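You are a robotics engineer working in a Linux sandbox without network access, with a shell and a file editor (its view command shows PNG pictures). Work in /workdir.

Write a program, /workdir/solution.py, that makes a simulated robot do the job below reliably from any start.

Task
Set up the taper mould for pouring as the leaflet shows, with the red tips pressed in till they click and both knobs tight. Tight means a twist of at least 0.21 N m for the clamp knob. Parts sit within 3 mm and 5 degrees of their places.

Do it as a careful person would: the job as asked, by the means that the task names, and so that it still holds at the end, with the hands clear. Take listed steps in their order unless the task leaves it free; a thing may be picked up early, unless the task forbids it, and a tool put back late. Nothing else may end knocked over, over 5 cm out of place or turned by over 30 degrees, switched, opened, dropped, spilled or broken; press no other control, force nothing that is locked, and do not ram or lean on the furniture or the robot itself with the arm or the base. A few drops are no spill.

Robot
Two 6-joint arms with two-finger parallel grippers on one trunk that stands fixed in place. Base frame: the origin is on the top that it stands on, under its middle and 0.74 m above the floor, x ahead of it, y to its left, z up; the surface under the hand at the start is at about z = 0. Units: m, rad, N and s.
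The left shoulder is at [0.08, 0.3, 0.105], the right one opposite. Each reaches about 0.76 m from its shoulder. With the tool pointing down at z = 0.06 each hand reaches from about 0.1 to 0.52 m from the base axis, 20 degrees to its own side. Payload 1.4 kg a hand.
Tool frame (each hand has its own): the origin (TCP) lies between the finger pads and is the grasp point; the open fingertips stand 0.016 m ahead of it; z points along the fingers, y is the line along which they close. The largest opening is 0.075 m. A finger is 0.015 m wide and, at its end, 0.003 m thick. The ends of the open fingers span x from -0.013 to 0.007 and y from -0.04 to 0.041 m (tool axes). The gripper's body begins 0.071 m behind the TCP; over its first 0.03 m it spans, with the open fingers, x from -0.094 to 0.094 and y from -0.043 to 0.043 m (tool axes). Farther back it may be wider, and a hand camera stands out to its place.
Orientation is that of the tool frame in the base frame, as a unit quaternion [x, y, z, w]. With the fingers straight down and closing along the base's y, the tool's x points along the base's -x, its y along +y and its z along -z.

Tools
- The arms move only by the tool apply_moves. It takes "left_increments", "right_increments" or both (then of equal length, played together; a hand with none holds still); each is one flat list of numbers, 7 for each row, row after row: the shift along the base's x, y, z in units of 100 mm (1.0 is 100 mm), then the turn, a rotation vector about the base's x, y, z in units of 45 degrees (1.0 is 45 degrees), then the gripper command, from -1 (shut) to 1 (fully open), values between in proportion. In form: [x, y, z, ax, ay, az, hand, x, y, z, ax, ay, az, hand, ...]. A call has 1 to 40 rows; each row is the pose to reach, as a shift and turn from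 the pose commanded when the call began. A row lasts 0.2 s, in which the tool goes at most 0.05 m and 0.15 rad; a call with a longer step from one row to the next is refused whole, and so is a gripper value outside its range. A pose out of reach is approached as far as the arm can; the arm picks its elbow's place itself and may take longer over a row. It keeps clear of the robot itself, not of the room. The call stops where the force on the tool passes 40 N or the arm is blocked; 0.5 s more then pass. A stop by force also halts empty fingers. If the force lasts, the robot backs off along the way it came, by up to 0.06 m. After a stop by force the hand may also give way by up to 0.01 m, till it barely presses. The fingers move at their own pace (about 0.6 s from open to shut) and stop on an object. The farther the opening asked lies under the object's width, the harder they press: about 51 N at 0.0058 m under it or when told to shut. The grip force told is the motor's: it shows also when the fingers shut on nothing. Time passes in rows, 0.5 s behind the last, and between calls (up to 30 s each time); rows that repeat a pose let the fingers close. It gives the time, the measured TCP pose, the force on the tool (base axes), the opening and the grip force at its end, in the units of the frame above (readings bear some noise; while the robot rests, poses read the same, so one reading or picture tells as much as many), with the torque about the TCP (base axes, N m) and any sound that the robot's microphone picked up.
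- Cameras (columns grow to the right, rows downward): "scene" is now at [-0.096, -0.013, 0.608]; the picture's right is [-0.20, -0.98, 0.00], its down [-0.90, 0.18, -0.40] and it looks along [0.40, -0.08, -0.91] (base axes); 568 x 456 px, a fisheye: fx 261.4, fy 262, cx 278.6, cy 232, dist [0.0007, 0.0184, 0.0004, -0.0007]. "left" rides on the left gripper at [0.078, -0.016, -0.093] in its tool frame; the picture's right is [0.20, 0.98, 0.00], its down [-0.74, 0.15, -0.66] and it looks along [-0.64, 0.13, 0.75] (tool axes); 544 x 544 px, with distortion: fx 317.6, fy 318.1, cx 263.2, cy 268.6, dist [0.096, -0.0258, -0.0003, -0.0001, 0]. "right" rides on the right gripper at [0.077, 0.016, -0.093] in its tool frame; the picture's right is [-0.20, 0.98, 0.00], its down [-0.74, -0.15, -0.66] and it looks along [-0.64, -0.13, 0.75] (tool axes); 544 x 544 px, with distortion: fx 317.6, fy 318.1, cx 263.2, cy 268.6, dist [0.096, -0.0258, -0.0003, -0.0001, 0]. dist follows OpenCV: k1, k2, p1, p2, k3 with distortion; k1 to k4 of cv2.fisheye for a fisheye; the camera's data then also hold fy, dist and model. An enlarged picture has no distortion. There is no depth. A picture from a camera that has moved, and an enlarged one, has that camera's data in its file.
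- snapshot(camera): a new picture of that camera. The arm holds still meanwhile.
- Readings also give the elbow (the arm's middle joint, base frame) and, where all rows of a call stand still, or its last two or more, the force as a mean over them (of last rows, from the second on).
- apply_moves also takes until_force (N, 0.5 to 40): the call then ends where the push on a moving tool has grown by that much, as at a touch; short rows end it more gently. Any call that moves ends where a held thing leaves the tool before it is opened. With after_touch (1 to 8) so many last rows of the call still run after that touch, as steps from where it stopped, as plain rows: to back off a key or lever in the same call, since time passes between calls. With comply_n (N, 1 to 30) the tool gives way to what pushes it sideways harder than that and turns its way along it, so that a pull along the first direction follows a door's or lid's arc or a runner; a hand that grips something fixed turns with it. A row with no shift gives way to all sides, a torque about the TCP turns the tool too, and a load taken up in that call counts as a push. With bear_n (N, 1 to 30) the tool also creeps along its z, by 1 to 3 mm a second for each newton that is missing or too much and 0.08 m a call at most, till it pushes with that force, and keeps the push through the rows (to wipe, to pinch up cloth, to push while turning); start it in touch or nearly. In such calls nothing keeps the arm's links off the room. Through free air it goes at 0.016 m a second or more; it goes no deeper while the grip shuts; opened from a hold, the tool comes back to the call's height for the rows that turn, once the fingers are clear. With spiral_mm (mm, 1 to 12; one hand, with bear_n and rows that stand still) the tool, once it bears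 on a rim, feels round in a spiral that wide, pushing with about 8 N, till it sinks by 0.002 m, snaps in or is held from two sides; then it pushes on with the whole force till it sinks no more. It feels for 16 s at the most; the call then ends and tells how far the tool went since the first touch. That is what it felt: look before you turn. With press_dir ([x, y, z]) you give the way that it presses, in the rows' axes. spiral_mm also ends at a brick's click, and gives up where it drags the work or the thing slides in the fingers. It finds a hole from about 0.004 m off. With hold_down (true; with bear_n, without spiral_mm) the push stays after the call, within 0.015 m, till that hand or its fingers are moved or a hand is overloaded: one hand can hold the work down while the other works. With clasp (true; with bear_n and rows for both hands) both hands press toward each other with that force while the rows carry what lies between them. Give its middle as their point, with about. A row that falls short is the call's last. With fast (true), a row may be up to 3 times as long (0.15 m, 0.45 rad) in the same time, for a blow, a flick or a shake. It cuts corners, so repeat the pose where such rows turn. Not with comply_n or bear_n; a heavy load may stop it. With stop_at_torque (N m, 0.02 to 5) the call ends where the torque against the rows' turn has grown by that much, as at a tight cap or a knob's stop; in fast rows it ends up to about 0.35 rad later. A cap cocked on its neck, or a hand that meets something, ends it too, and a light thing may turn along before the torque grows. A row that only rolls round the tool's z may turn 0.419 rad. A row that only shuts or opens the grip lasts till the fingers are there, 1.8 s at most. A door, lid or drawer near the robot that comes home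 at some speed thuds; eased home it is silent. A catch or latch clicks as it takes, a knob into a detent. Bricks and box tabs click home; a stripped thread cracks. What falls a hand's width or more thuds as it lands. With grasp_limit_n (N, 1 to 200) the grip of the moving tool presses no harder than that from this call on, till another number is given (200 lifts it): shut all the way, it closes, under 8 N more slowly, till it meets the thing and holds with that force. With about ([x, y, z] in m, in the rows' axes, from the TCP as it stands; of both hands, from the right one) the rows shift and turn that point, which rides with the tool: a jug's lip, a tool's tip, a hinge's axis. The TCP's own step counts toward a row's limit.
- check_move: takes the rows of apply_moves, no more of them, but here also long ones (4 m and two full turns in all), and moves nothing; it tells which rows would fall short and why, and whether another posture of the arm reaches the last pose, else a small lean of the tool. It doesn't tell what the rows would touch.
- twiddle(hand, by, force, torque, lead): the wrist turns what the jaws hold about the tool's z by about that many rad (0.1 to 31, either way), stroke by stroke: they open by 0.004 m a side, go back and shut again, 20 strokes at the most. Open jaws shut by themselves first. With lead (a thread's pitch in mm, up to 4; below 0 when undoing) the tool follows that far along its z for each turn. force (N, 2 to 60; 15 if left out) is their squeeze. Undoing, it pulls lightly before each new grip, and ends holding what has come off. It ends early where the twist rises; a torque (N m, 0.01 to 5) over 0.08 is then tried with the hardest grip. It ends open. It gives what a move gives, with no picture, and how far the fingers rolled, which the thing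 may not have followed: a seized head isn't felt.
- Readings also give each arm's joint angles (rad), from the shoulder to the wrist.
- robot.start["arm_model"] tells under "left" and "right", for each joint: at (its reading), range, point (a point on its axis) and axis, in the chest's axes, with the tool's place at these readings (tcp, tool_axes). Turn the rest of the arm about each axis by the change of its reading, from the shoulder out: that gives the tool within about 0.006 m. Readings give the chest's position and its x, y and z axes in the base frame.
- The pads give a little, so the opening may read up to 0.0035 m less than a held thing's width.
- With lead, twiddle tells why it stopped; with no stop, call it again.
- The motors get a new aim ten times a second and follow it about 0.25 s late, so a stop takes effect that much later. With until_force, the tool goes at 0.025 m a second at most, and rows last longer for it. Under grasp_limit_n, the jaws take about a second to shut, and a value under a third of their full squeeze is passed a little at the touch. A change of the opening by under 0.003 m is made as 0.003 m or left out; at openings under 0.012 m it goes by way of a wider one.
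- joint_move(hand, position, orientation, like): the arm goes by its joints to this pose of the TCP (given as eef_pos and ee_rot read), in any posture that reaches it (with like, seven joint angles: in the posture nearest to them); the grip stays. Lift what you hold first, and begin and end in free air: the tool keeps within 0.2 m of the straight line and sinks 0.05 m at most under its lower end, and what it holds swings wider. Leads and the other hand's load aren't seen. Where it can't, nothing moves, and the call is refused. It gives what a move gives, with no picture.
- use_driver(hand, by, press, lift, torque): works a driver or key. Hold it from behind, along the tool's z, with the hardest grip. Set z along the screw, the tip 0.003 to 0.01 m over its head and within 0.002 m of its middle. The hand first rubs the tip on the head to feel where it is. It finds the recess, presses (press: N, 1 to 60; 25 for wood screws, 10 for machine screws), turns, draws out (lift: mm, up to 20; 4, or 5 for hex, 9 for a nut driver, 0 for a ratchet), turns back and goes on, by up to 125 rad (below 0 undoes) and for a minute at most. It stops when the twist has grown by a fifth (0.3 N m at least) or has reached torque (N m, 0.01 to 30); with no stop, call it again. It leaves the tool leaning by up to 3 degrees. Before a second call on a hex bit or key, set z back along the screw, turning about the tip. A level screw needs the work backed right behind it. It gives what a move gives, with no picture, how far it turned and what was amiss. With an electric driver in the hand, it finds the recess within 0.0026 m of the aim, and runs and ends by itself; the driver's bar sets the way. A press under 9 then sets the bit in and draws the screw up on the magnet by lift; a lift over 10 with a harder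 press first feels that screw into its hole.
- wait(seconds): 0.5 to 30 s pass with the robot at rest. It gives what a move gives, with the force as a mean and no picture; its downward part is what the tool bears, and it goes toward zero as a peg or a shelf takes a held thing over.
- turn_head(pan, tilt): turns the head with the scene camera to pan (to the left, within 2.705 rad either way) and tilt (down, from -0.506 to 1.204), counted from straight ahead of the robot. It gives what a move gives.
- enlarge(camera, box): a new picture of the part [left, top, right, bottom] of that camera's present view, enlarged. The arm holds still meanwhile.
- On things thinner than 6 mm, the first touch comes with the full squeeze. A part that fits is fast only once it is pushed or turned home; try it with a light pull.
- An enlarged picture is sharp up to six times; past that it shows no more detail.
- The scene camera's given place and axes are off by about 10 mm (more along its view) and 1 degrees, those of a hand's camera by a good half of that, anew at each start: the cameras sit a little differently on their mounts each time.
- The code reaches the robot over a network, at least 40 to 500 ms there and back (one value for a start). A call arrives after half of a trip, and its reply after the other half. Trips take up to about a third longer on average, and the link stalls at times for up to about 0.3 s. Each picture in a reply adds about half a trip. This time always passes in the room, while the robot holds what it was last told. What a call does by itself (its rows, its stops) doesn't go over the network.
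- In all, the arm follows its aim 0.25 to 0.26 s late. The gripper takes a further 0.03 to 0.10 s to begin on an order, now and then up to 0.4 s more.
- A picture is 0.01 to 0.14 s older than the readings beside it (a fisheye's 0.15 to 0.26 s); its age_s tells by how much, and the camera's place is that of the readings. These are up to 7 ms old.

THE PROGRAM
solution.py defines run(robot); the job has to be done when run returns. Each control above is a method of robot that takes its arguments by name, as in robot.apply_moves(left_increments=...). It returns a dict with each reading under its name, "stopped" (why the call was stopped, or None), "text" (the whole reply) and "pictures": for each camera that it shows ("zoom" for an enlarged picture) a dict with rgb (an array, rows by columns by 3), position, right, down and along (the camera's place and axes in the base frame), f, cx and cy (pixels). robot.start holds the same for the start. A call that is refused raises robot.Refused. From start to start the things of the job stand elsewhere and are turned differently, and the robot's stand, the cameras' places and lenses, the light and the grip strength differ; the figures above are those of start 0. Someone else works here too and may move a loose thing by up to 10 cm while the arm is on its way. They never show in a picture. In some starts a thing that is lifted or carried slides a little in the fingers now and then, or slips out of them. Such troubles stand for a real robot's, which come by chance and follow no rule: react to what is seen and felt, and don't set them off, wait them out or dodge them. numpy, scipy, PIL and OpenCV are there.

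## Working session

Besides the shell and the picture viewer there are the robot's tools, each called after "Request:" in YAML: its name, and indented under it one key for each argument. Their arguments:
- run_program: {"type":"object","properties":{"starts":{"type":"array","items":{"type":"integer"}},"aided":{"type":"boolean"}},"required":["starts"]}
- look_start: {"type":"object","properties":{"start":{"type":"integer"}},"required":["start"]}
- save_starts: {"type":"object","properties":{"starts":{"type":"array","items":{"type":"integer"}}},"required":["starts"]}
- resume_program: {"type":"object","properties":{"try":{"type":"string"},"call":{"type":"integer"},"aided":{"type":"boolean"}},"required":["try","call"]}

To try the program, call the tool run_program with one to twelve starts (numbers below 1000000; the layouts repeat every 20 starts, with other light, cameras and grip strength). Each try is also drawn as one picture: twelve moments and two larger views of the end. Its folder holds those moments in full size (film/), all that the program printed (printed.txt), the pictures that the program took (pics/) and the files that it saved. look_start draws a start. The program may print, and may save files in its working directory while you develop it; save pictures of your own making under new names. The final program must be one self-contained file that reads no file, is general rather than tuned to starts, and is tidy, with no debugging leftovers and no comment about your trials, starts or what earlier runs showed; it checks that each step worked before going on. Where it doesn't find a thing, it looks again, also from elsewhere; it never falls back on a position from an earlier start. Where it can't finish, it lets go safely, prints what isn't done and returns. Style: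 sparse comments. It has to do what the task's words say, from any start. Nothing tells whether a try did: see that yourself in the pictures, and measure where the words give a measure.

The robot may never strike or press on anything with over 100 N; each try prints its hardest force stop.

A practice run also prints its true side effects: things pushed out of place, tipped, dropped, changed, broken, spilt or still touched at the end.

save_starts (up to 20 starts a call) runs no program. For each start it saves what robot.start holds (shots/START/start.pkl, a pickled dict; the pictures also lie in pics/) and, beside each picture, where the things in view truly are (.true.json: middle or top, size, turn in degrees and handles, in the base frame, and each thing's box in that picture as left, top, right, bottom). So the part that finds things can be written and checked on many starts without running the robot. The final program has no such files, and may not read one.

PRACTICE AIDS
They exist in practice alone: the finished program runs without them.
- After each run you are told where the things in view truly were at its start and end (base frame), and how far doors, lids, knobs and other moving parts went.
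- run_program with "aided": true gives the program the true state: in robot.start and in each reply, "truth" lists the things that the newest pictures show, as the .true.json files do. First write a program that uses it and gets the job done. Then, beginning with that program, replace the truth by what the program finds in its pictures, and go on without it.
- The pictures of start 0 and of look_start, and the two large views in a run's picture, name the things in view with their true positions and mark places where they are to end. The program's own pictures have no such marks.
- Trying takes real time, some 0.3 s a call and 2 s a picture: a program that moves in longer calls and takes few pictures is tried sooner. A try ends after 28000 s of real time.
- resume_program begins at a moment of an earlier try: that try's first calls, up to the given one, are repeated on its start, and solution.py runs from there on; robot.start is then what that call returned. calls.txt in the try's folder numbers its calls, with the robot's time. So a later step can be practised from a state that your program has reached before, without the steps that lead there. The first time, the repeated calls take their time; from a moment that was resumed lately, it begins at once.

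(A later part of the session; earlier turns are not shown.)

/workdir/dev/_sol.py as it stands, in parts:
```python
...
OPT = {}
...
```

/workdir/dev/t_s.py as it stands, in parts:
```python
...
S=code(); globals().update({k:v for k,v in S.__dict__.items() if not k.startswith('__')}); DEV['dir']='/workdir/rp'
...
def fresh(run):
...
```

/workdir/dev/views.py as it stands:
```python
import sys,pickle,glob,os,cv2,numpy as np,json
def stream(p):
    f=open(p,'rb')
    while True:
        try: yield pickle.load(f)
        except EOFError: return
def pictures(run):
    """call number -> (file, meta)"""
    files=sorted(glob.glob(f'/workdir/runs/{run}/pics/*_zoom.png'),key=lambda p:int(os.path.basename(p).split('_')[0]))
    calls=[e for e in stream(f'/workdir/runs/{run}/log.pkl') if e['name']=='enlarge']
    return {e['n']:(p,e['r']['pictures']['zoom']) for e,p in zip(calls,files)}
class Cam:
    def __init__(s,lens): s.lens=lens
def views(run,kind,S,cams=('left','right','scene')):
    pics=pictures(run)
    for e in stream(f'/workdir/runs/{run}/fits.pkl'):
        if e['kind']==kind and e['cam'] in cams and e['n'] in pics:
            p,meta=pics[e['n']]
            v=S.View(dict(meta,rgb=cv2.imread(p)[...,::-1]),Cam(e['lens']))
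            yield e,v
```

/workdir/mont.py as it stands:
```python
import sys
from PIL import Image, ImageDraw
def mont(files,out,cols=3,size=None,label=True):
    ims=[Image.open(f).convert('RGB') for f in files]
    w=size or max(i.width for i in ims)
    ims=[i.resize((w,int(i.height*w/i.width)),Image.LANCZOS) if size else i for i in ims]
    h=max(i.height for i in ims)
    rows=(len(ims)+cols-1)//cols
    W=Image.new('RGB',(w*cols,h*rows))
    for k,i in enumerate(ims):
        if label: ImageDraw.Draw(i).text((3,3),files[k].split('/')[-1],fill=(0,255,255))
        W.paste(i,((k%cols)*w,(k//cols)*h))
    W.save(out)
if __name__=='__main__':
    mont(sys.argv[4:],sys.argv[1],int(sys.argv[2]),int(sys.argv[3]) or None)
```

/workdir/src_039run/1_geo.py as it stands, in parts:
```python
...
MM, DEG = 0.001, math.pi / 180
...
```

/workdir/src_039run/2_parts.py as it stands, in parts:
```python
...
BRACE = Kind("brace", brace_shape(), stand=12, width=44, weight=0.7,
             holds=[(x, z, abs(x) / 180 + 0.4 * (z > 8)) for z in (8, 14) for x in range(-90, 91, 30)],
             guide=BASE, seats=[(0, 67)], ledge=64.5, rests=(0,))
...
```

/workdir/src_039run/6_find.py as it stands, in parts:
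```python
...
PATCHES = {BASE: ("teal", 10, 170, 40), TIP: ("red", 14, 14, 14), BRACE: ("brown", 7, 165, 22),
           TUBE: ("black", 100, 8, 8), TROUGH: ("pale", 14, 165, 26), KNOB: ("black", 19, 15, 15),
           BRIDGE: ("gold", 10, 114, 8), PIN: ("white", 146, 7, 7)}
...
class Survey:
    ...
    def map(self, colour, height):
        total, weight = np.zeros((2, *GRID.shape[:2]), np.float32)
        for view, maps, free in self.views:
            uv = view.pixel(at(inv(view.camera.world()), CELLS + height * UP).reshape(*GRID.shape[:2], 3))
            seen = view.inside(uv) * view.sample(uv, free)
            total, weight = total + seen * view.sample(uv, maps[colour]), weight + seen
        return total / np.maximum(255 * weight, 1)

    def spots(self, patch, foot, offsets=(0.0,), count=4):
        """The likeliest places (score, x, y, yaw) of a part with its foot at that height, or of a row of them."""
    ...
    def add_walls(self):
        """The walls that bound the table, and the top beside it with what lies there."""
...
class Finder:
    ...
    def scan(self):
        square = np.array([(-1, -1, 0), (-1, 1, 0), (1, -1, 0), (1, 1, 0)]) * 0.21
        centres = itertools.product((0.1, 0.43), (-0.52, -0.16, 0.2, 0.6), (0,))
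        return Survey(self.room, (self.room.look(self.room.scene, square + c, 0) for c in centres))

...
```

View /workdir/m.png

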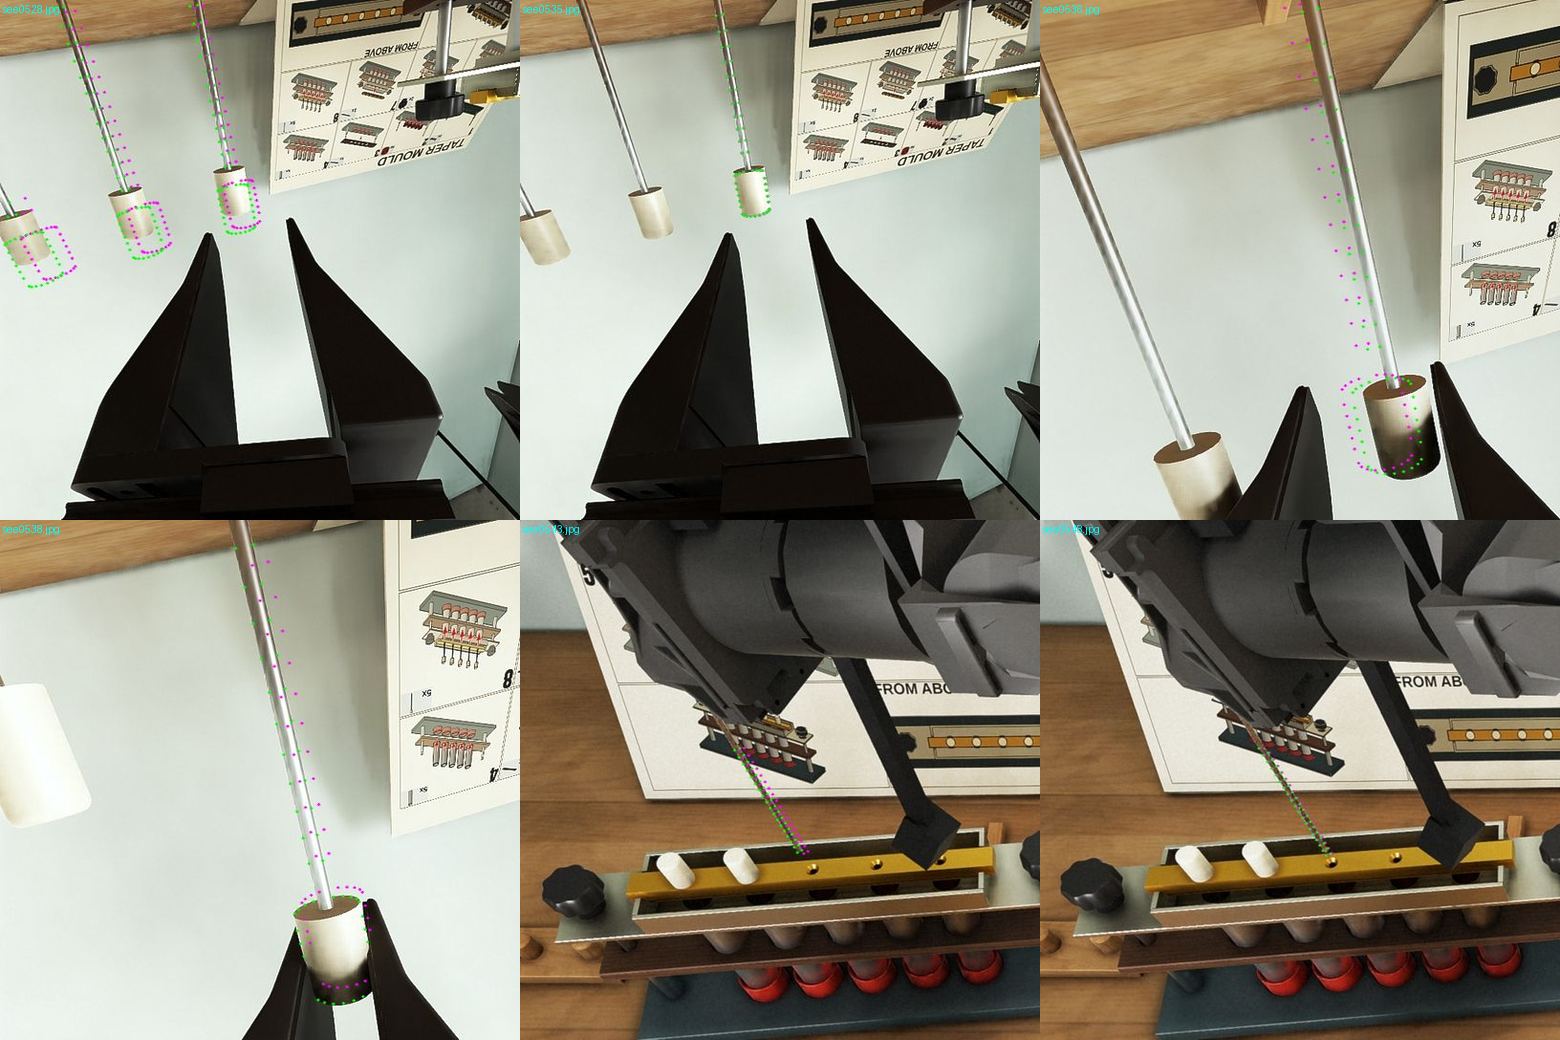

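```bash
cd /workdir/runs/039_start117 && n=$(grep -n "PLAN pin" notes.txt | head -1 | cut -d: -f1); tail -n +$n notes.txt | grep -v "travel\|lower\|crept" | cut -c1-170 | head -100 | awk 'NR<16 || NR>34'; grep "pin\b" notes.txt | head -12 | cut -c1-170
```

```text
[993 1509s] ==== PLAN pin right cost 8.5 lean 54 0.08
[995 1514s]   see#470 right pin block n=301 shown=0.99 share=0.41 chi=32 [-2.9  3.6 -0. ] [ 0.4  0.5 -0.5]
[995 1514s]   see#471 right pin block n=301 shown=0.99 share=0.42 chi=11 [-1.4  4.8  0.2] [ 0.5  0.4 -0.3]
[995 1514s]   see#472 right pin n=61 shown=0.79 share=0.43 chi=21 [-4.3  4.   0.6] [ 0.6  0.6 -0.2]
[995 1514s]   see#473 right pin n=61 shown=0.79 share=0.43 chi=4 [-3.2  4.8  0.5] [ 1.   0.2 -0.1]
[996 1514s]   see#474 scene pin block n=208 shown=0.68 share=1.00 chi=2 [-0.   0.1 -0. ] [ 0.   0.  -0.1]
[996 1514s]   see#475 right pin n=57 shown=0.74 share=0.41 chi=7 [-2.8  1.7 -0.9] [ 0.3  0.4 -0.1]
[996 1514s]   see#476 right pin n=57 shown=0.74 share=0.41 chi=1 [-2.3  2.6 -0.6] [0.3 0.4 0. ]
[996 1514s] !!!! TROUBLE the pin is not where it was
[998 1518s]   see#477 scene base n=821 shown=1.00 share=0.66 chi=5 [-0.1 -0.1 -0. ] [ 0.   0.  -0.1]
[1000 1518s]   see#478 scene pin block n=244 shown=1.00 share=1.00 chi=3 [-0.   0.1 -0. ] [ 0.  0. -0.]
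[1010 1518s]   see#479 scene pin n=61 shown=0.79 share=1.00 chi=2 [0.1 0.  0. ] [-0.1 -0.   0. ]
[1010 1518s] ==== PLAN pin right cost 8.1 lean 63 0.08
[1012 1524s]   see#480 right pin block n=214 shown=0.70 share=0.44 chi=13 [ 0.7  3.6 -2.5] [0.5 0.  0.1]
[1012 1524s]   see#481 right pin block n=219 shown=0.72 share=0.41 chi=1 [ 1.   3.1 -0.1] [ 0.   0.  -0.4]
[1026 1542s]   align [ -0.2   0.1 137.9] [ 0.2  0.2 -0.1] F [-0.1, 1.0, 1.2] Mz -0.01 gap 12.3  true [0.182, 0.154, 0.229] [0.152, 0.306] 0
[1027 1544s]   land [ -0.8   0.  130.5] [-0.  -0.2 -0.3] F [-0.5, 1.7, 1.0] Mz -0.02 gap 12.3  true [0.183, 0.153, 0.221] [0.144, 0.298] 0
[1039 1562s]   see#495 right base n=192 shown=0.29 share=0.64 chi=4 [-0.5  0.9 -0.3] [ 0.1 -0.1 -0.1]
[1039 1562s]   see#496 right base n=193 shown=0.29 share=0.66 chi=2 [-1.1  1.5 -0.4] [-0.  -0.   0.1]
[1039 1562s]   see#497 right bridge n=27 shown=0.47 share=0.42 chi=0 [ 0.  0. -0.] [ 0. -0.  0.]
[1039 1562s]   see#498 right pin n=18 shown=0.23 share=1.00 chi=2 [-0.1  0.7 -0.3] [ 0.2 -0.  -0. ]
[1040 1562s]   see#499 right bridge n=22 shown=0.38 share=0.41 chi=1 [ 0.  -0.  -0.1] [ 0. -0.  0.]
[1040 1562s]   see#500 right pin n=18 shown=0.23 share=1.00 chi=2 [-0.   0.4  0. ] [ 0.1 -0.  -0. ]
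[1041 1562s]   see#501 scene base n=334 shown=0.41 share=0.66 chi=1 [ 0.  -0.  -0.1] [0. 0. 0.]
[1041 1562s] down [ 1.1 -0.9  5.6] [-0.4 -0.1  0.1] F [0.0, -0.7, -2.0] Mz 0.04 gap 12.3  true [0.183, 0.157, 0.096] [0.018, 0.173] 3
[1042 1562s]   see#502 right base n=192 shown=0.29 share=0.66 chi=2 [-0.1  0.2 -0.1] [ 0.  -0.1  0. ]
[1042 1562s]   see#503 right bridge n=27 shown=0.47 share=0.47 chi=0 [-0.  -0.  -0.1] [-0. -0.  0.]
[1042 1562s]   see#504 right pin n=18 shown=0.23 share=1.00 chi=1 [ 0.   0.2 -0. ] [ 0. -0. -0.]
[1043 1562s]   see#505 right bridge n=26 shown=0.45 share=0.48 chi=0 [-0. -0. -0.] [ 0. -0. -0.]
[1043 1562s]   see#506 right pin n=18 shown=0.23 share=1.00 chi=1 [ 0.   0.2 -0. ] [ 0. -0. -0.]
[1044 1562s]   see#507 scene base n=334 shown=0.41 share=0.65 chi=2 [ 0.  -0.  -0.1] [0. 0. 0.]
[1044 1562s] hover [ 1.2 -0.3  5.6] [-0.3 -0.2  0.1] F [0.0, -0.7, -2.0] Mz 0.04 gap 12.3  true [0.183, 0.157, 0.096] [0.018, 0.173] 3
[1047 1566s]   see#508 right base n=189 shown=0.29 share=0.64 chi=4 [ 0.2  0.5 -0. ] [-0.   0.  -0.1]
[1047 1566s]   see#509 right base n=189 shown=0.29 share=0.66 chi=1 [0.  1.2 0. ] [-0.1 -0.   0. ]
[1047 1566s]   see#510 right bridge n=22 shown=0.38 share=0.39 chi=1 [ 0.  0. -0.] [ 0. -0.  0.]
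[1047 1566s]   see#511 right pin n=18 shown=0.23 share=1.00 chi=2 [ 0.1  0.4 -0. ] [ 0.1 -0.1 -0. ]
[1048 1566s]   see#512 right bridge n=22 shown=0.38 share=0.38 chi=1 [ 0.  0. -0.] [ 0. -0.  0.]
[1048 1566s]   see#513 right pin n=18 shown=0.23 share=1.00 chi=2 [0.2 0.1 0. ] [ 0.  -0.1  0. ]
[1049 1566s]   see#514 scene base n=336 shown=0.41 share=0.68 chi=2 [ 0.  -0.  -0.1] [0. 0. 0.]
[1049 1566s] down [-0.3 -0.5  6. ] [-0.4 -0.3 -0.2] F [-0.3, 0.2, -1.1] Mz -0.01 gap 12.3  true [0.184, 0.157, 0.096] [0.019, 0.173] 3
[1050 1566s]   see#515 right base n=189 shown=0.29 share=0.62 chi=1 [-0.   0.1 -0. ] [-0.1  0.  -0. ]
[1050 1566s]   see#516 right base n=190 shown=0.29 share=0.66 chi=1 [-0.1  0.7 -0. ] [-0.1 -0.   0.1]
[1050 1566s]   see#517 right bridge n=25 shown=0.43 share=0.34 chi=1 [-0.  -0.  -0.1] [ 0. -0.  0.]
[1050 1566s]   see#518 right pin n=18 shown=0.23 share=1.00 chi=1 [ 0.2  0.2 -0. ] [ 0.  -0.1 -0. ]
[1051 1566s]   see#519 right bridge n=21 shown=0.36 share=0.26 chi=1 [ 0.  0. -0.] [ 0. -0.  0.]
[1051 1566s]   see#520 right pin n=18 shown=0.23 share=1.00 chi=2 [ 0.2  0.1 -0. ] [ 0.  -0.1  0. ]
[1052 1566s]   see#521 scene base n=335 shown=0.41 share=0.67 chi=2 [ 0.  -0.  -0.1] [0. 0. 0.]
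[1052 1566s] hover [ 0.2 -0.2  6. ] [-0.3 -0.5 -0.2] F [-0.3, 0.2, -1.1] Mz -0.01 gap 12.3  true [0.184, 0.157, 0.096] [0.019, 0.174] 3
[1055 1570s]   see#522 right base n=189 shown=0.29 share=0.63 chi=2 [-0.2 -0.2 -0.2] [-0.  -0.   0.1]
[1055 1570s]   see#523 right base n=189 shown=0.29 share=0.64 chi=1 [-0.5  0.2 -0.1] [-0.1 -0.   0.2]
[1055 1570s]   see#524 right bridge n=25 shown=0.43 share=0.45 chi=1 [-0.  -0.  -0.1] [ 0. -0.  0.]
[1055 1570s]   see#525 right pin n=18 shown=0.23 share=0.94 chi=2 [ 0.3  0.3 -0.1] [ 0.1 -0.1 -0. ]
[1056 1570s]   see#526 right bridge n=24 shown=0.41 share=0.50 chi=1 [ 0.   0.  -0.1] [ 0. -0.  0.]
[1056 1570s]   see#527 right pin n=18 shown=0.23 share=1.00 chi=1 [0.3 0.3 0. ] [ 0.1 -0.1 -0. ]
[1057 1570s]   see#528 scene base n=335 shown=0.41 share=0.67 chi=1 [ 0.  -0.  -0.1] [ 0.  0. -0.]
[1057 1570s] down [0.7 0.1 6.2] [-0.3 -0.6 -0.2] F [-0.1, 1.0, -0.5] Mz -0.01 gap 12.3  true [0.185, 0.157, 0.096] [0.019, 0.174] 3
[1058 1570s]   see#529 right base n=189 shown=0.29 share=0.61 chi=1 [-0.1  0.  -0. ] [-0. -0.  0.]
[1058 1570s]   see#530 right base n=190 shown=0.29 share=0.62 chi=1 [-0.2  0.5 -0. ] [-0.1 -0.   0.2]
[1058 1570s]   see#531 right bridge n=29 shown=0.50 share=0.38 chi=1 [-0.  -0.  -0.1] [ 0. -0.  0.]
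[1058 1570s]   see#532 right pin n=18 shown=0.23 share=1.00 chi=1 [ 0.2  0.1 -0. ] [ 0.  -0.1  0. ]
[1059 1570s]   see#533 right bridge n=26 shown=0.45 share=0.37 chi=1 [-0.  -0.  -0.1] [ 0. -0.  0.]
[1059 1570s]   see#534 right pin n=18 shown=0.23 share=1.00 chi=1 [0.2 0.2 0. ] [ 0.  -0.1 -0. ]
[1060 1570s]   see#535 scene base n=335 shown=0.41 share=0.67 chi=1 [ 0.  -0.  -0.1] [ 0.  0. -0.]
[1060 1570s] hover [1.1 0.4 6.2] [-0.3 -0.8 -0.2] F [-0.1, 1.0, -0.5] Mz -0.01 gap 12.3  true [0.185, 0.157, 0.096] [0.019, 0.174] 3
[1063 1573s]   see#536 right base n=189 shown=0.29 share=0.62 chi=1 [-0.1 -0.  -0.1] [-0. -0.  0.]
[1063 1573s]   see#537 right base n=190 shown=0.29 share=0.63 chi=1 [-0.3  0.8 -0. ] [-0.  -0.   0.3]
[1063 1573s]   see#538 right bridge n=34 shown=0.59 share=0.43 chi=1 [-0. -0. -0.] [ 0. -0.  0.]
[1063 1573s]   see#539 right pin n=18 shown=0.23 share=1.00 chi=1 [ 0.2  0.2 -0. ] [ 0.  -0.1  0. ]
[1064 1573s]   see#540 right bridge n=31 shown=0.53 share=0.42 chi=0 [-0.  -0.  -0.1] [ 0. -0. -0.]
[1064 1573s]   see#541 right pin n=18 shown=0.23 share=0.94 chi=1 [ 0.3  0.  -0. ] [-0.  -0.1  0. ]
[1065 1573s]   see#542 scene base n=336 shown=0.41 share=0.66 chi=1 [ 0.  -0.1 -0.1] [ 0.  0. -0.]
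[1065 1573s] down [1.2 0.4 6.1] [-0.3 -0.7 -0.2] F [-0.4, -0.3, -1.1] Mz 0.01 gap 12.3  true [0.184, 0.157, 0.096] [0.019, 0.174] 3
[1067 1577s]   see#543 right pin n=19 shown=0.25 share=0.47 chi=0 [-0.1  0.  -1.4] [ 0.1 -0.1 -0. ]
[1067 1577s]   see#544 right pin n=19 shown=0.25 share=0.53 chi=0 [-0.4 -0.1 -0.9] [ 0.3  0.1 -0. ]
[1067 1577s] released [-0.1 -0.  -1.3] [ 0.1 -0.1 -0. ] F [0.2, 1.0, 0.8] Mz -0.02 gap 22.4  true [0.184, 0.154, 0.09] [0.013, 0.167] 0
[1067 1577s] SEATED pin 
[1067 1577s] ==== PLAN pin right cost 7.6 lean 54 0.04
[1069 1582s]   see#545 right pin block n=218 shown=0.89 share=0.45 chi=34 [-1.   4.3 -1. ] [ 0.4  0.3 -0.2]
[1069 1582s]   see#546 right pin block n=218 shown=0.89 share=0.45 chi=4 [-0.8  4.1 -1. ] [ 0.2  0.3 -0.7]
[1069 1582s]   see#547 right pin n=61 shown=0.79 share=0.39 chi=12 [-2.9  3.1 -1. ] [ 0.4  0.3 -0.3]
[1069 1582s]   see#548 right pin n=61 shown=0.79 share=0.39 chi=3 [-2.5  3.5 -0.4] [-0.2  0.9 -0. ]
[14 10s]   see#2 scene pin block n=305 shown=1.00 share=0.64 chi=5 [-2.5 -4.1 -0.9] [0.3 0.2 1.4]
[15 10s]   see#3 scene pin block n=305 shown=1.00 share=0.62 chi=13 [-47.6  -1.5  -0.9] [ 0.3  0.2 -1.6]
[16 10s]   see#4 scene pin block n=305 shown=1.00 share=0.64 chi=11 [42.4 -4.2 -1. ] [0.3 0.2 1.4]
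[17 10s]   see#5 scene pin block n=305 shown=1.00 share=0.64 chi=3 [-0.2  0.  -0.2] [ 0.1  0.  -0. ]
[17 10s]   see#6 scene pin n=61 shown=0.79 share=1.00 chi=11 [-0.6  1.1  0.3] [-0.9 -0.7 -0.1]
[17 10s]   see#7 scene pin n=61 shown=0.79 share=1.00 chi=6 [-0.5  0.3 -0.3] [ 0.2  0.3 -0. ]
[17 10s]   see#8 scene pin n=61 shown=0.79 share=1.00 chi=3 [-0.3  0.2 -0.1] [0.3 0.4 0. ]
[17 10s]   see#9 scene pin n=61 shown=0.79 share=0.99 chi=6 [-0.2  0.4  0.1] [-2.2  1.8  0. ]
[17 10s]   see#10 scene pin n=61 shown=0.79 share=0.99 chi=2 [0.2 0.1 0.2] [ 0.1 -0.1  0. ]
[17 10s] FOUND pin block 0.64 [ 413.37 -294.     25.99] 0.1086883502598393 91.04577837047714
[81 90s]     pin block [ 402.2 -288.6   26. ] yaw 91.4 tilt 0.2 sd [2.5 4.2 0.1]
[81 90s]     pin [ 402.9 -379.7   85.2] yaw 91.4 tilt 1.1 sd [2.5 4.8 0.2] true [ 403. -380.   85.] -89.0 2
```

```bash
cd /workdir/runs/039_start119 && grep -n "brace" notes.txt | cut -c1-170 | head -40; grep -n "FOUND\|walls\|leaflet" notes.txt | cut -c1-150 | head -20
```

```text
332:[329 481s] !!!! TROUBLE no brace is found
359:[391 595s] !!!! TROUBLE no brace is found
368:[399 602s] !!!! STOPPED a brace could not be fitted
1:[12 10s] walls 750.0000000000008 885.0000000000015 -347.99999999999955
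3:[13 10s] FOUND base 0.97 [320.19 275.54  69.05] 0.006750822183477774 -86.3983229798533 true [0.323, 0.267, 0.068] [0.0, 0.135] 0
8:[17 10s] FOUND pin block 0.94 [295.28 -67.28  26.02] 0.1913494409838923 58.23480978286647
12:[20 10s] FOUND tube rack 0.82 [371.29 596.97   4.99] 0.09336286430248499 92.63274253943023
17:[24 10s] FOUND trough 0.91 [467.67 451.97  14.  ] 0.05597116856615987 93.89996810499439 true [0.472, 0.445, 0.014] [0.0, 0.028] 0
19:[25 10s] FOUND bridge 0.97 [405.29 209.06   5.99] 0.031244007658971427 88.0996613132628 true [0.407, 0.203, 0.006] [0.0, 0.012] 0
21:[26 10s] FOUND tip 0.98 [201.58 381.12  12.  ] 0.017952746629828112 -1.0359617540808443e-06
23:[27 10s] FOUND tip 0.97 [104.25 660.1   12.  ] 0.019166008884199878 -9.412916812903307e-07 true [0.109, 0.656, 0.012] [0.0, 0.024] 0
25:[28 10s] FOUND tip 0.98 [258.75 647.23  12.  ] 0.019777125317755506 -1.5047646689649811e-06
27:[29 10s] FOUND tip 0.96 [240.4  767.03  12.  ] 0.017182512953614837 -8.861928274922837e-07 true [0.247, 0.764, 0.012] [0.0, 0.024] 0
29:[31 10s] FOUND knob 0.76 [173.03 254.35  12.25] 0.01237818462838497 22.77149129107761
33:[34 10s] FOUND knob 0.71 [123.21 101.15  12.25] 0.007877972355687999 4.881790068870095
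34:[34 10s] walls 741.0000000000008 855.0000000000016 -353.99999999999955
35:[34 10s] leaflet 552.0000000000006 -2.9999999999992255 444.00000000000114
76:[85 93s] FOUND tip 0.61 [ 54.45 479.22  12.  ] 0.01588978377910308 6.972287761900273e-06
136:[125 186s] walls 741.0000000000008 849.0000000000014 -356.99999999999955
137:[125 186s] leaflet 558.0000000000006 -11.999999999999233 429.000000000001
```

```bash
cd /workdir; ls runs/039_start119/pics | head -20 | tr '\n' ' '; python3 mont.py m.png 3 520 runs/039_start117/see0470.jpg runs/039_start117/see0472.jpg runs/039_start117/see0545.jpg runs/039_start117/see0498.jpg runs/039_start117/see0501.jpg runs/039_start119/film/00*.png 2>&1 | tail -1; ls runs/039_start119/film
```

```text
000_left.json 000_left.png 000_right.json 000_right.png 000_scene.json 000_scene.png 005_scene.json 005_scene.png 006_zoom.json 006_zoom.png 007_zoom.json 007_zoom.png 008_zoom.json 008_zoom.png 009_zoom.json 009_zoom.png 010_zoom.json 010_zoom.png 011_zoom.json 011_zoom.png 00_0s.png
01_21s.png
02_47s.png
03_81s.png
04_111s.png
05_141s.png
06_187s.png
07_239s.png
08_305s.png
09_404s.png
10_503s.png
11_603s.png
```

View /workdir/m.png

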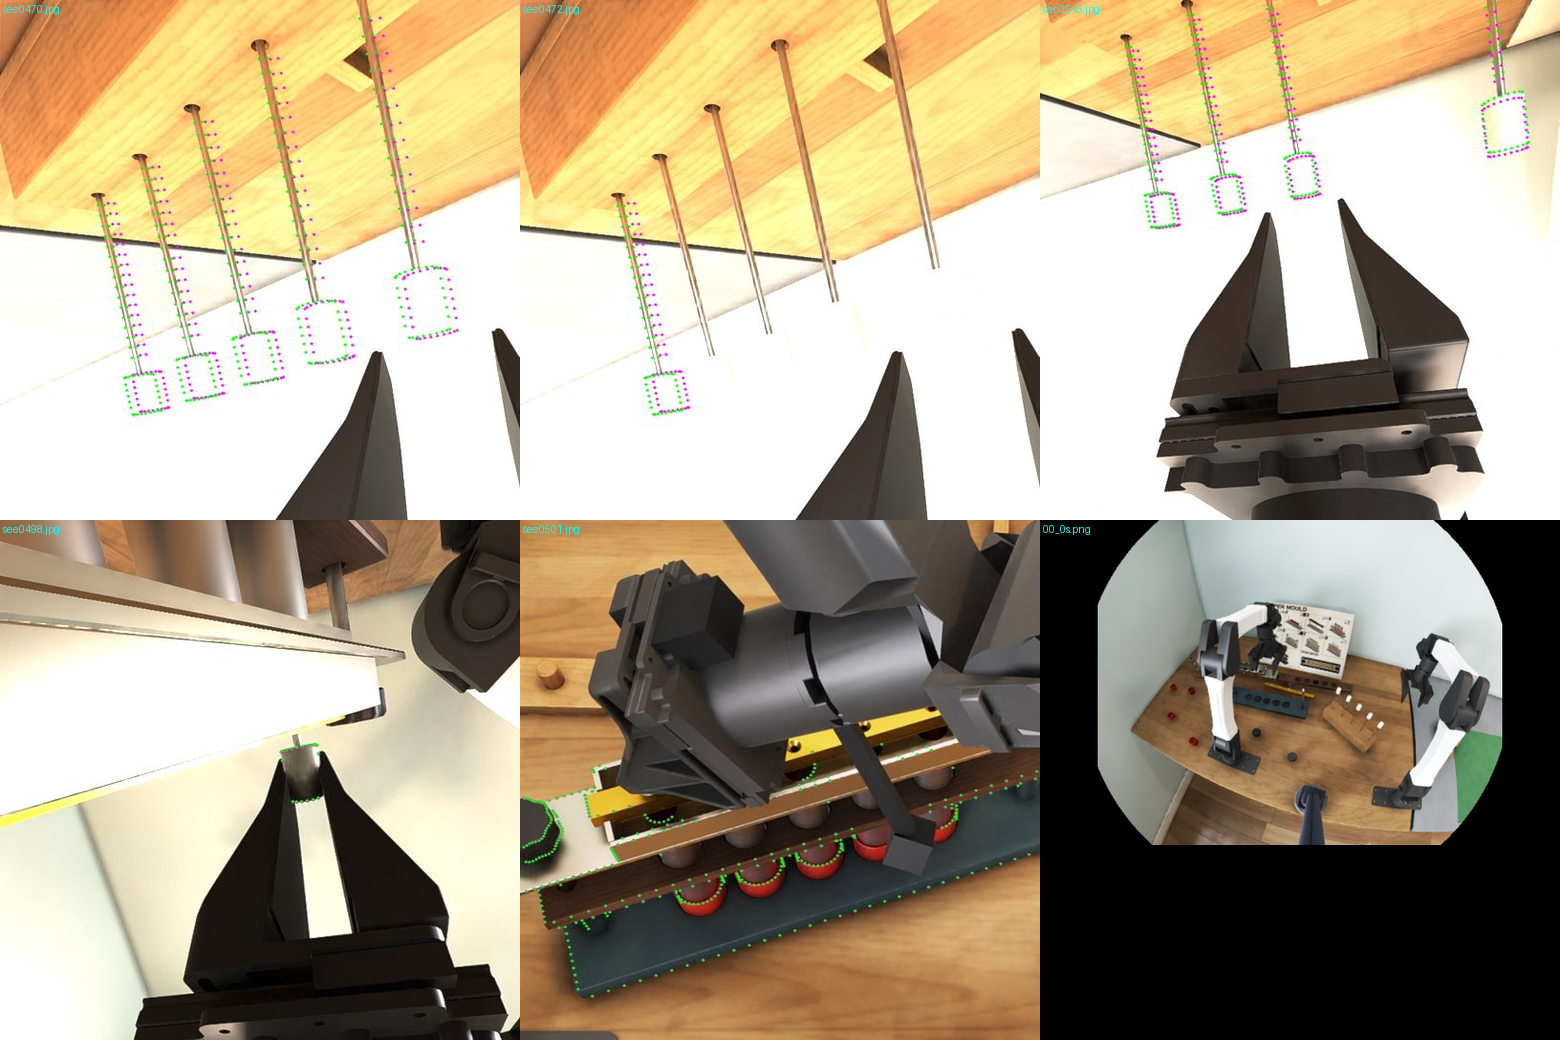

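```bash
cd /workdir/dev; cat t_s.py; cat replay.py | head -60; cat t_v.py
```

```text
"""t_s.py RUN...: the finder on recorded scene pictures (the recorded box nearest to the one asked for)"""
from replay import *
from views import *
import types,time
S=code(); globals().update({k:v for k,v in S.__dict__.items() if not k.startswith('__')}); DEV['dir']='/workdir/rp'
class Emu:
    class Refused(Exception): pass
    def __init__(s,run,a,b):
        s.log=list(stream(f'/workdir/runs/{run}/log.pkl')); s.pics=pictures(run); s.n=0; s.t=0; s.truth=[]
        s.looks=[e for e in s.log if e['name']=='enlarge' and e['kw']['camera']=='scene' and a<=e['n']<=b]
        for e in s.log:
            if e['n']<=b and e['r'].get('truth'):
                t=e['r']['truth']; s.truth=t['things'] if isinstance(t,dict) else t
        s.calls=0
    def enlarge(s,camera,box):
        s.calls+=1; box=np.array(box)
        def cost(e):
            b=np.array(e['kw']['box']); return 5*(np.maximum(b[:2]-box[:2]-8,0).sum()+np.maximum(box[2:]-b[2:]-8,0).sum())+np.abs(b-box).sum()*.3
        e=min(s.looks,key=cost); p,meta=s.pics[e['n']]
        return dict(pictures=dict(zoom=dict(meta,rgb=cv2.imread(p)[...,::-1].copy())))
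def fresh(run):
    log=list(stream(f'/workdir/runs/{run}/log.pkl'))
    k=next(e['n'] for e in log if e['name']=='snapshot'); end=next(e['n'] for e in log if e['n']>k and e['name']=='apply_moves')
    emu=Emu(run,k,end); DEV['rec']=emu
    emu.start=dict(log[0]['r'],pictures={c:dict(p,rgb=np.zeros((456,568,3) if c=='scene' else (544,544,3),'u1')) for c,p in log[0]['r']['pictures'].items()})
    job=Job(emu); room=job.room
    last=[e for e in log if e['n']<k and e['name']=='apply_moves'][-1]['r']
    for a in room.arms: a.read(last)
    head=camera_pose(log[k]['r']['pictures']['scene']); room.scene.T,room.head=head@inv(room.head)@room.scene.T,head; room.scene.loosen(spread(3,.4))
    return job,emu
if __name__=='__main__':
  for run in sys.argv[1:]:
    job,emu=fresh(run); room=job.room; t=time.time(); out=[]
    S.note=lambda *a: out.append(f'{a[1][:3]} {a[2]}') if a[0]=='FOUND' else 0; S.trace=lambda *a:0
    sv=job.finder.scan(); sv.add_walls(); job.finder.find(sv,room.scene)
    print(run,emu.calls,len(emu.looks),'%.0fs'%(time.time()-t),*out,'MISSING',[b.kind.name for b in job.finder.missing((BASE,BLOCK,RACK)+ORDER)],flush=True)
"""replay.py RUN: feeds a recorded run's replies to the present code (valid while the calls are the same)"""
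import sys,os,glob,shutil; sys.path.insert(0,'/workdir/dev')
import rec,build,cv2
class End(BaseException): pass
class Replay:
    replay=True
    class Refused(Exception): pass
    def __init__(s,run): s.log=rec.load(run); s.k=0; s.start=s.get()
    def get(s):
        r=dict(s.log[s.k]['r']); r['pictures']={c:dict(p,rgb=cv2.imread(p['file'])[...,::-1].copy()) for c,p in r['pictures'].items() if os.path.exists(p.get('file',''))}; s.k+=1; return r
    def __getattr__(s,name):
        def g(**kw):
            if s.k>=len(s.log) or s.log[s.k]['name']!=name: raise End(f'call {s.k}: {name}')
            return s.get()
        return g
def code():
    import types
    open('/workdir/dev/_sol.py','w').write(build.text(True))
    import _sol; return _sol
if __name__=='__main__':
    S=code(); shutil.rmtree('/workdir/rp',ignore_errors=True); os.makedirs('/workdir/rp'); S.DEV['dir']='/workdir/rp'
    for a in sys.argv[2:]: exec(a,S.__dict__)
    try: S.run(Replay(sys.argv[1]))
    except End as e: print('replay ended at',e)
"""t_v.py KIND RUN...: replays each fit of a kind from its checkpoint with the present code, as far as the calls agree"""
from replay import *
from views import *
S=code(); globals().update({k:v for k,v in S.__dict__.items() if not k.startswith('__')}); DEV['dir']='/workdir/rp'; OPT['draw']=False
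class Feed:
    class Refused(Exception): pass
    def __init__(s,run):
        s.log=list(stream(f'/workdir/runs/{run}/log.pkl')); s.pics=pictures(run); s.truth=[]; s.t=0
    def __getattr__(s,name):
        if name.startswith('__'): raise AttributeError(name)
        def g(**kw):
            if name=='check_move' and s.log[s.n+1]['name']!=name: return dict(text='')
            while name!='check_move' and s.log[s.n+1]['name']=='check_move': s.n+=1
            e=s.log[s.n+1]
            if e['name']!=name or name=='enlarge' and e['kw']['camera']!=kw['camera']: raise End(f'{s.n}: {name}')
            s.n+=1; r=dict(e['r']); t=r.get('truth')
            if t: s.truth=t['things'] if isinstance(t,dict) else t
            if name=='enlarge': p,meta=s.pics[s.n]; r['pictures']=dict(zoom=dict(meta,rgb=cv2.imread(p)[...,::-1].copy()))
            return r
        return g
def modern(job):
    for a in job.room.arms: a.adrift=False; a.errand=None; a.keep_up=a.anchor=lambda *x:0
    job.finder.shunned=getattr(job.finder,"shunned",[])
    for g in job.room.parts.values():
        for b in g: b.clicks=getattr(b,'clicks',0)
    return job
if __name__=='__main__':
    kind=next(k for k in ORDER if k.name==sys.argv[1]); S.trace=lambda *a:0
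    for run in sys.argv[2:]:
        feed=Feed(run); DEV['rec']=feed; out=[]
        for cp in sorted(glob.glob(f'/workdir/runs/{run}/cp*.pkl')):
            job=modern(load_checkpoint(cp,feed)); feed.n=int(cp[-8:-4])
            if next((k for k in ORDER if not all(b.seated for b in job.room.parts[k])),None) is not kind: continue
            def note(*a):
                if a[0]=='in hand': out.append('| hand %.1f'%a[2][1])
                if a[0] in ('hover','  land','released'): out.append('%s %.1f/%s'%(a[0].strip()[:3],length(a[2][:2]),a[-1] if 'true' in [str(x) for x in a] else '?'))
            S.note=note
            try: job.fit(kind)
            except (End,Trouble) as e: out.append('END' if isinstance(e,End) else 'T('+str(e)[4:22]+')')
        print(run,*out,flush=True)
```

```bash
cd /workdir; cat src/3_vision*
```

```text
# ---------------------------------------------------------------- fitting edge models to pictures

class View:
    """An enlarged picture and the camera that took it."""

    def __init__(self, picture, camera):
        self.rgb, self.camera = np.asarray(picture["rgb"]), camera
        self.nominal, self.c = picture["f"], np.array([picture["cx"], picture["cy"]])
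        self.size = np.array(self.rgb.shape[1::-1])
        self.soft = cv2.GaussianBlur(self.rgb.astype(np.float32), (0, 0), 0.8)
        small = cv2.pyrDown(self.soft)
        level = cv2.GaussianBlur(small, (0, 0), 2) + 14
        self.slopes = [cv2.Sobel(small, -1, 1 - k, k) / 4 / level for k in (0, 1)]

    @property
    def f(self):
        return self.nominal * (1 + self.camera.lens)

    def pixel(self, P):
        return self.c + self.f * P[..., :2] / np.maximum(P[..., 2:], 0.005)

    def inside(self, uv, border=3):
        return ((uv > border) & (uv < self.size - 1 - border)).all(-1)

    def sample(self, uv, image=None):
        uv = uv.astype(np.float32)
        return cv2.remap(self.soft if image is None else image, uv[..., 0], uv[..., 1], cv2.INTER_LINEAR,
                         borderMode=cv2.BORDER_REPLICATE)

    def project(self, M, x, edges):
        """Pixels and inward normals of edges, how they shift with x (pose and lens), and pixels per metre."""
        M = M @ step(x)
        P = at(M, edges["point"])
        depth = np.maximum(P[:, 2:], 0.005)
        p, scale = P[:, :2] / depth, self.f * (1 + x[6]) / depth
        along, inward = ((d[:, :2] - p * d[:, 2:]) for d in (edges[k] @ M[:3, :3].T for k in ("along", "inward")))
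        normal = unit(along[:, ::-1] * [1, -1])
        normal *= np.where((normal * inward).sum(1) < 0, -1, 1)[:, None]
        g = (np.c_[normal, -(normal * p).sum(1)] * scale) @ M[:3, :3]
        J = np.c_[g, np.cross(edges["point"], g), self.f * (normal * p).sum(1)]
        return self.c + scale * depth * p, normal, J, scale[:, 0]

    def nearest_edges(self, uv, normal, cue, reach):
        """Offset to the likeliest edge along each normal, and its strength."""
        s = np.arange(-2 * reach - 4, 2 * reach + 5) / 2
        line, side = uv[:, None] + s[None, :, None] * normal[:, None], normal[:, None, ::-1] * [1.2, -1.2]
        colour = (self.sample(line) + self.sample(line + side) + self.sample(line - side)) / 3
        level = ndimage.uniform_filter1d(colour, 21, axis=1, mode="nearest")[:, 4:-4] + 14
        slope, s = (colour[:, 6:-2] - colour[:, 2:-6]) / level, s[5:-5]
        e = np.where(cue[:, None] == ANY, length(slope), np.einsum("nsk,nk->ns", slope, CUES[cue]))
        mid = e[:, 1:-1]
        peak = (mid >= e[:, :-2]) & (mid > e[:, 2:]) & (mid > 0.03)
        n, k = np.arange(len(uv)), (peak * np.minimum(mid, 0.5) * np.exp(-(s / reach) ** 2)).argmax(1)
        a, b, c = e[n, k], e[n, k + 1], e[n, k + 2]
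        return s[k] + 0.25 * np.clip((c - a) / np.maximum(2 * b - a - c, 1e-9), -1, 1), b * peak[n, k]

    def responses(self, keys, blur):
        """For each cue and direction, the strongest such edge near each pixel of the halved picture."""
        maps, size = [], 2 * round(blur / 2) + 1
        for cue, k in zip(*np.divmod(keys, 12)):
            slope = self.slopes[0] * math.cos(k * math.pi / 6) + self.slopes[1] * math.sin(k * math.pi / 6)
            e = np.clip(length(slope) * 0.7 if cue == ANY else slope @ CUES[cue], 0.04, 0.3) - 0.04
            maps.append(np.pad(cv2.blur(cv2.dilate(e, np.ones((size, size))), (size, size)), 1))
        return np.array(maps) / 0.26

    def guesses(self, M, C, edges, rng):
        """A few likely values of x, from a cloud of tries that narrows round by round."""
        edges = edges[rng.permutation(len(edges))[:110]]
        _, normal, J, _ = self.project(M, np.zeros(7), edges)
        L = np.linalg.cholesky(C)
        spread = np.percentile(length(J @ L), 80)
        if spread < 2:
            return [np.zeros(7)]
        turn = np.rint(np.arctan2(normal[:, 1], normal[:, 0]) * 6 / math.pi).astype(int) % 12
        keys, which = np.unique(edges["cue"] * 12 + turn, return_inverse=True)
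        Z, blur = 1.3 * rng.normal(size=(2000, 7)), spread / 2
        shape = np.linalg.inv(np.linalg.cholesky((J @ L).T @ (J @ L) / len(J) + blur ** 2 * np.eye(7)))
        while True:
            X = Z @ L.T
            R = M[:3, :3] @ Rotation.from_rotvec(X[:, 3:6]).as_matrix()
            uv = self.pixel(edges["point"] @ R.transpose(0, 2, 1) + at(M, X[:, :3])[:, None])
            maps = self.responses(keys, max(blur, 2))
            u, v = (np.clip(uv[..., k] / 2 + 1.5, 0, maps.shape[2 - k] - 1).astype(int) for k in (0, 1))
            score = maps[which, v, u] @ edges["weight"] / edges["weight"].sum() - 0.003 * (Z * Z).sum(1)
            Z = Z[np.argsort(-score)[:80]]
            if blur < 2.5:
                break
            Z = np.vstack([Z, np.repeat(Z, 12, 0) + 0.7 * blur * rng.normal(size=(960, 7)) @ shape])
            blur /= 2
        found = [np.zeros(7)]
        for x in Z @ L.T:
            if len(found) < 4 and all(np.abs(J @ (x - other)).max() > 4 for other in found):
                found.append(x)
        return found

    def track(self, M, x, C, edges, reaches):
        """Refines x. Also gives the share of the edges found, and the fit as rows A with A x = z."""
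        prior = linalg.block_diag(np.linalg.inv(C), 1.0)
        for reach in reaches:
            uv, normal, J, scale = self.project(M, x, edges)
            blur = np.hypot(0.45, 0.13 * MM * scale)
            reach = round(reach * max(1, np.median(blur)))
            d, strength = self.nearest_edges(uv, normal, edges["cue"], reach)
            trust = edges["weight"] * np.minimum(strength / 0.2, 1) * self.inside(uv)
            J = np.c_[J, 0.7 * blur]
            d, y = d + J[:, :7] @ x, np.r_[x, 0]
            for _ in range(3):
                w = trust / (1 + ((d - J @ y) / (0.4 * reach)) ** 2) ** 2
                w = w / blur ** 2 / (1 + w.sum() / 40)
                y = np.linalg.solve(prior + J.T @ (J * w[:, None]), J.T @ (w * d))
            x = y[:7]
        hits = (np.abs(d - J @ y) < np.hypot(0.8, 0.4 * MM * scale)) & (strength > 0.06) & self.inside(uv)
        info, pull = J.T @ (J * w[:, None]), J.T @ (w * d)
        share = info[:7, 7] / (info[7, 7] + 1)
        values, vectors = np.linalg.eigh(info[:7, :7] - np.outer(share, info[7, :7]))
        roots = np.sqrt(np.maximum(values, 1e-6))
        return (x, np.average(hits, weights=edges["weight"]), roots[:, None] * vectors.T,
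                vectors.T @ (pull[:7] - share * pull[7]) / roots)


# ---------------------------------------------------------------- what is known, and how well

def doubt(*sd):
    """Doubt about a pose, as the root of its covariance, from three shifts (mm) and three turns (degrees)."""
    return np.diag(np.multiply(sd, np.repeat([MM, DEG], 3)))


def spread(shift, turn, lift=None, tilt=None):
    """The same for a thing that stands; lift and tilt default to shift and turn."""
    lift, tilt = shift if lift is None else lift, turn if tilt is None else tilt
    return doubt(shift, shift, lift, tilt, tilt, turn)


class Belief:
    """One Gaussian over the errors of all arms, cameras and parts."""

    def __init__(self):
        self.P, self.owners = np.zeros((0, 0)), []

    def add(self, owner, sd):
        n = len(self.P)
        self.P = linalg.block_diag(self.P, np.diag(np.square(sd)))
        self.owners.append(owner)
        return np.arange(n, len(self.P))

    def fade(self, slots, keep, C):
        self.P[slots] *= keep
        self.P[:, slots] *= keep
        self.P[np.ix_(slots, slots)] += C

    def surprise(self, H, miss, R):
        return miss @ np.linalg.solve(H @ self.P @ H.T + R, miss)

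    def update(self, measure, R):
        """Iterated Kalman step; measure() gives the Jacobian and the miss for the present state."""
        total = np.zeros(len(self.P))
        for _ in range(3):
            H, miss = measure()
            gain = np.linalg.solve(H @ self.P @ H.T + R, H @ self.P).T
            dx = gain @ (miss + H @ total) - total
            total += dx
            for owner in self.owners:
                owner.nudge(dx[owner.slots])
        P = self.P - gain @ (H @ self.P)
        self.P = (P + P.T) / 2


class Frame:
    """Something rigid whose pose T in its parent's frame is uncertain."""

    def __init__(self, belief, T, sd, parent=None):
        self.belief, self.T, self.parent = belief, T, parent
        self.slots = belief.add(self, sd)

    def world(self):
        return self.parent.world() @ self.T if self.parent else self.T

    def motion(self):
        """How the errors move it, as a twist in the base frame."""
        J = self.parent.motion() if self.parent else np.zeros((6, len(self.belief.P)))
        J[:, self.slots[:6]] += adjoint(self.world())
        return J

    def against(self, other):
        """How the errors move it against another frame, in its own axes."""
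        return adjoint(inv(self.world())) @ (self.motion() - (other.motion() if other else 0))

    def nudge(self, dx):
        self.T = self.T @ step(dx)

    def loosen(self, A):
        self.belief.fade(self.slots[:6], 1, A @ A.T)

    def attach(self, parent):
        T, F = self.world(), np.eye(len(self.belief.P))
        F[self.slots] = self.against(parent)
        self.belief.P = F @ self.belief.P @ F.T
        self.parent, self.T = parent, inv(parent.world()) @ T if parent else T

    def constrain(self, residual, sd):
        """Takes in that residual(T) is about zero."""
        def measure():
            H, miss = np.zeros((len(sd), len(self.belief.P))), -residual(self.T)
            H[:, self.slots] = np.transpose([residual(self.T @ step(1e-6 * e)) + miss for e in np.eye(6)]) / 1e-6
            return H, miss

        self.belief.update(measure, np.diag(np.square(sd)))


def toppled(T):
    return tilt_of(T) > 15 * DEG


class Body(Frame):
    def __init__(self, belief, kind):
        super().__init__(belief, pose(), np.zeros(6))
        self.kind, self.known, self.seated, self.sure = kind, False, False, False
        self.strayed, self.failures, self.clicks = False, 0, 0

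    def lies(self):
        return self.parent is None and toppled(self.T)

    def own(self, A):
        """Doubt in the body's axes; for one that lies, it is given in the table's."""
        return adjoint(pose(self.kind.core, self.T[:3, :3].T)) @ A if self.lies() else A

    def loosen(self, A):
        super().loosen(self.own(A))

    def put(self, T, A, parent=None):
        self.T, self.parent, self.known = T, parent, True
        self.belief.fade(self.slots, 0, 0)
        self.loosen(A)

    def lose(self):
        self.known, self.strayed = False, True

    def found(self):
        return self.known and (not isinstance(self.parent, Body) or self.parent.found())

    def middle(self):
        return self.corners().mean(0)

    def corners(self):
        return at(self.world(), self.kind.corners)


def camera_pose(picture):
    u, _, vt = np.linalg.svd(np.array([picture[k] for k in ("right", "down", "along")], float).T)
    return pose(picture["position"], u @ vt)


class Camera(Frame):
    def __init__(self, belief, name, picture, arm=None):
        T = inv(arm.sent) @ camera_pose(picture) if arm else camera_pose(picture)
        super().__init__(belief, T, np.r_[np.diag(spread(5, 0.6, 9) if arm else spread(9, 1, 15)), 0.004], arm)
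        self.name, self.lens, self.size = name, 0.0, np.array(np.shape(picture["rgb"])[1::-1])
        self.f, self.c, self.k = picture["f"], np.array([picture["cx"], picture["cy"]]), picture["dist"][:2]
        self.fisheye = picture.get("model") == "fisheye"

    def nudge(self, dx):
        super().nudge(dx)
        self.lens += dx[6]

    def pixel(self, points, T=None):
        """Where points lie in the plain, distorted picture."""
        P = at(inv(self.world() if T is None else T), points)
        a = np.minimum(np.arctan2(length(P[..., :2]), P[..., 2]), 1.3 if self.fisheye else 0.95)
        r = a if self.fisheye else np.tan(a)
        return self.c + self.f * unit(P[..., :2]) * (r * (1 + self.k[0] * r ** 2 + self.k[1] * r ** 4))[..., None]

    def box(self, points, border):
        """The square of the plain picture that takes in the points."""
        uv = np.clip(self.pixel(points), 0, self.size)
        side = np.clip(np.ptp(uv, axis=0).max() + 2 * border, self.size[0] / (6 if self.fisheye else 3), self.size.min())
        corner = np.clip((uv.min(0) + uv.max(0) - side) / 2, 0, self.size - side)
        return [int(v) for v in (*corner, *(corner + side))]
```

```bash
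cd /workdir/dev; cat > t_b.py <<'EOF'
from t_s import *
run=sys.argv[1]
job,emu=fresh(run); room=job.room
S.note=lambda *a: print(*a); S.trace=lambda *a:0; OPT['spots']=1
sv=job.finder.scan(); sv.add_walls()
sv.spots(PATCHES[BRACE],BRACE.stand)
m=sv.map('brown',BRACE.stand+7*MM); w=sv.map('wood',0)
cv2.imwrite('/workdir/m1.png',cv2.resize(np.uint8(255*np.vstack([m[::-1,::-1],w[::-1,::-1]])),None,fx=1.3,fy=1.3))
EOF
python3 t_b.py 039_start119; cd ..; python3 mont.py m.png 2 700 m1.png runs/039_start119/pics/011_zoom.png runs/039_start119/pics/012_zoom.png runs/039_start119/pics/005_scene.png
```

```text
walls 750.0000000000008 885.0000000000015 -347.99999999999955
```

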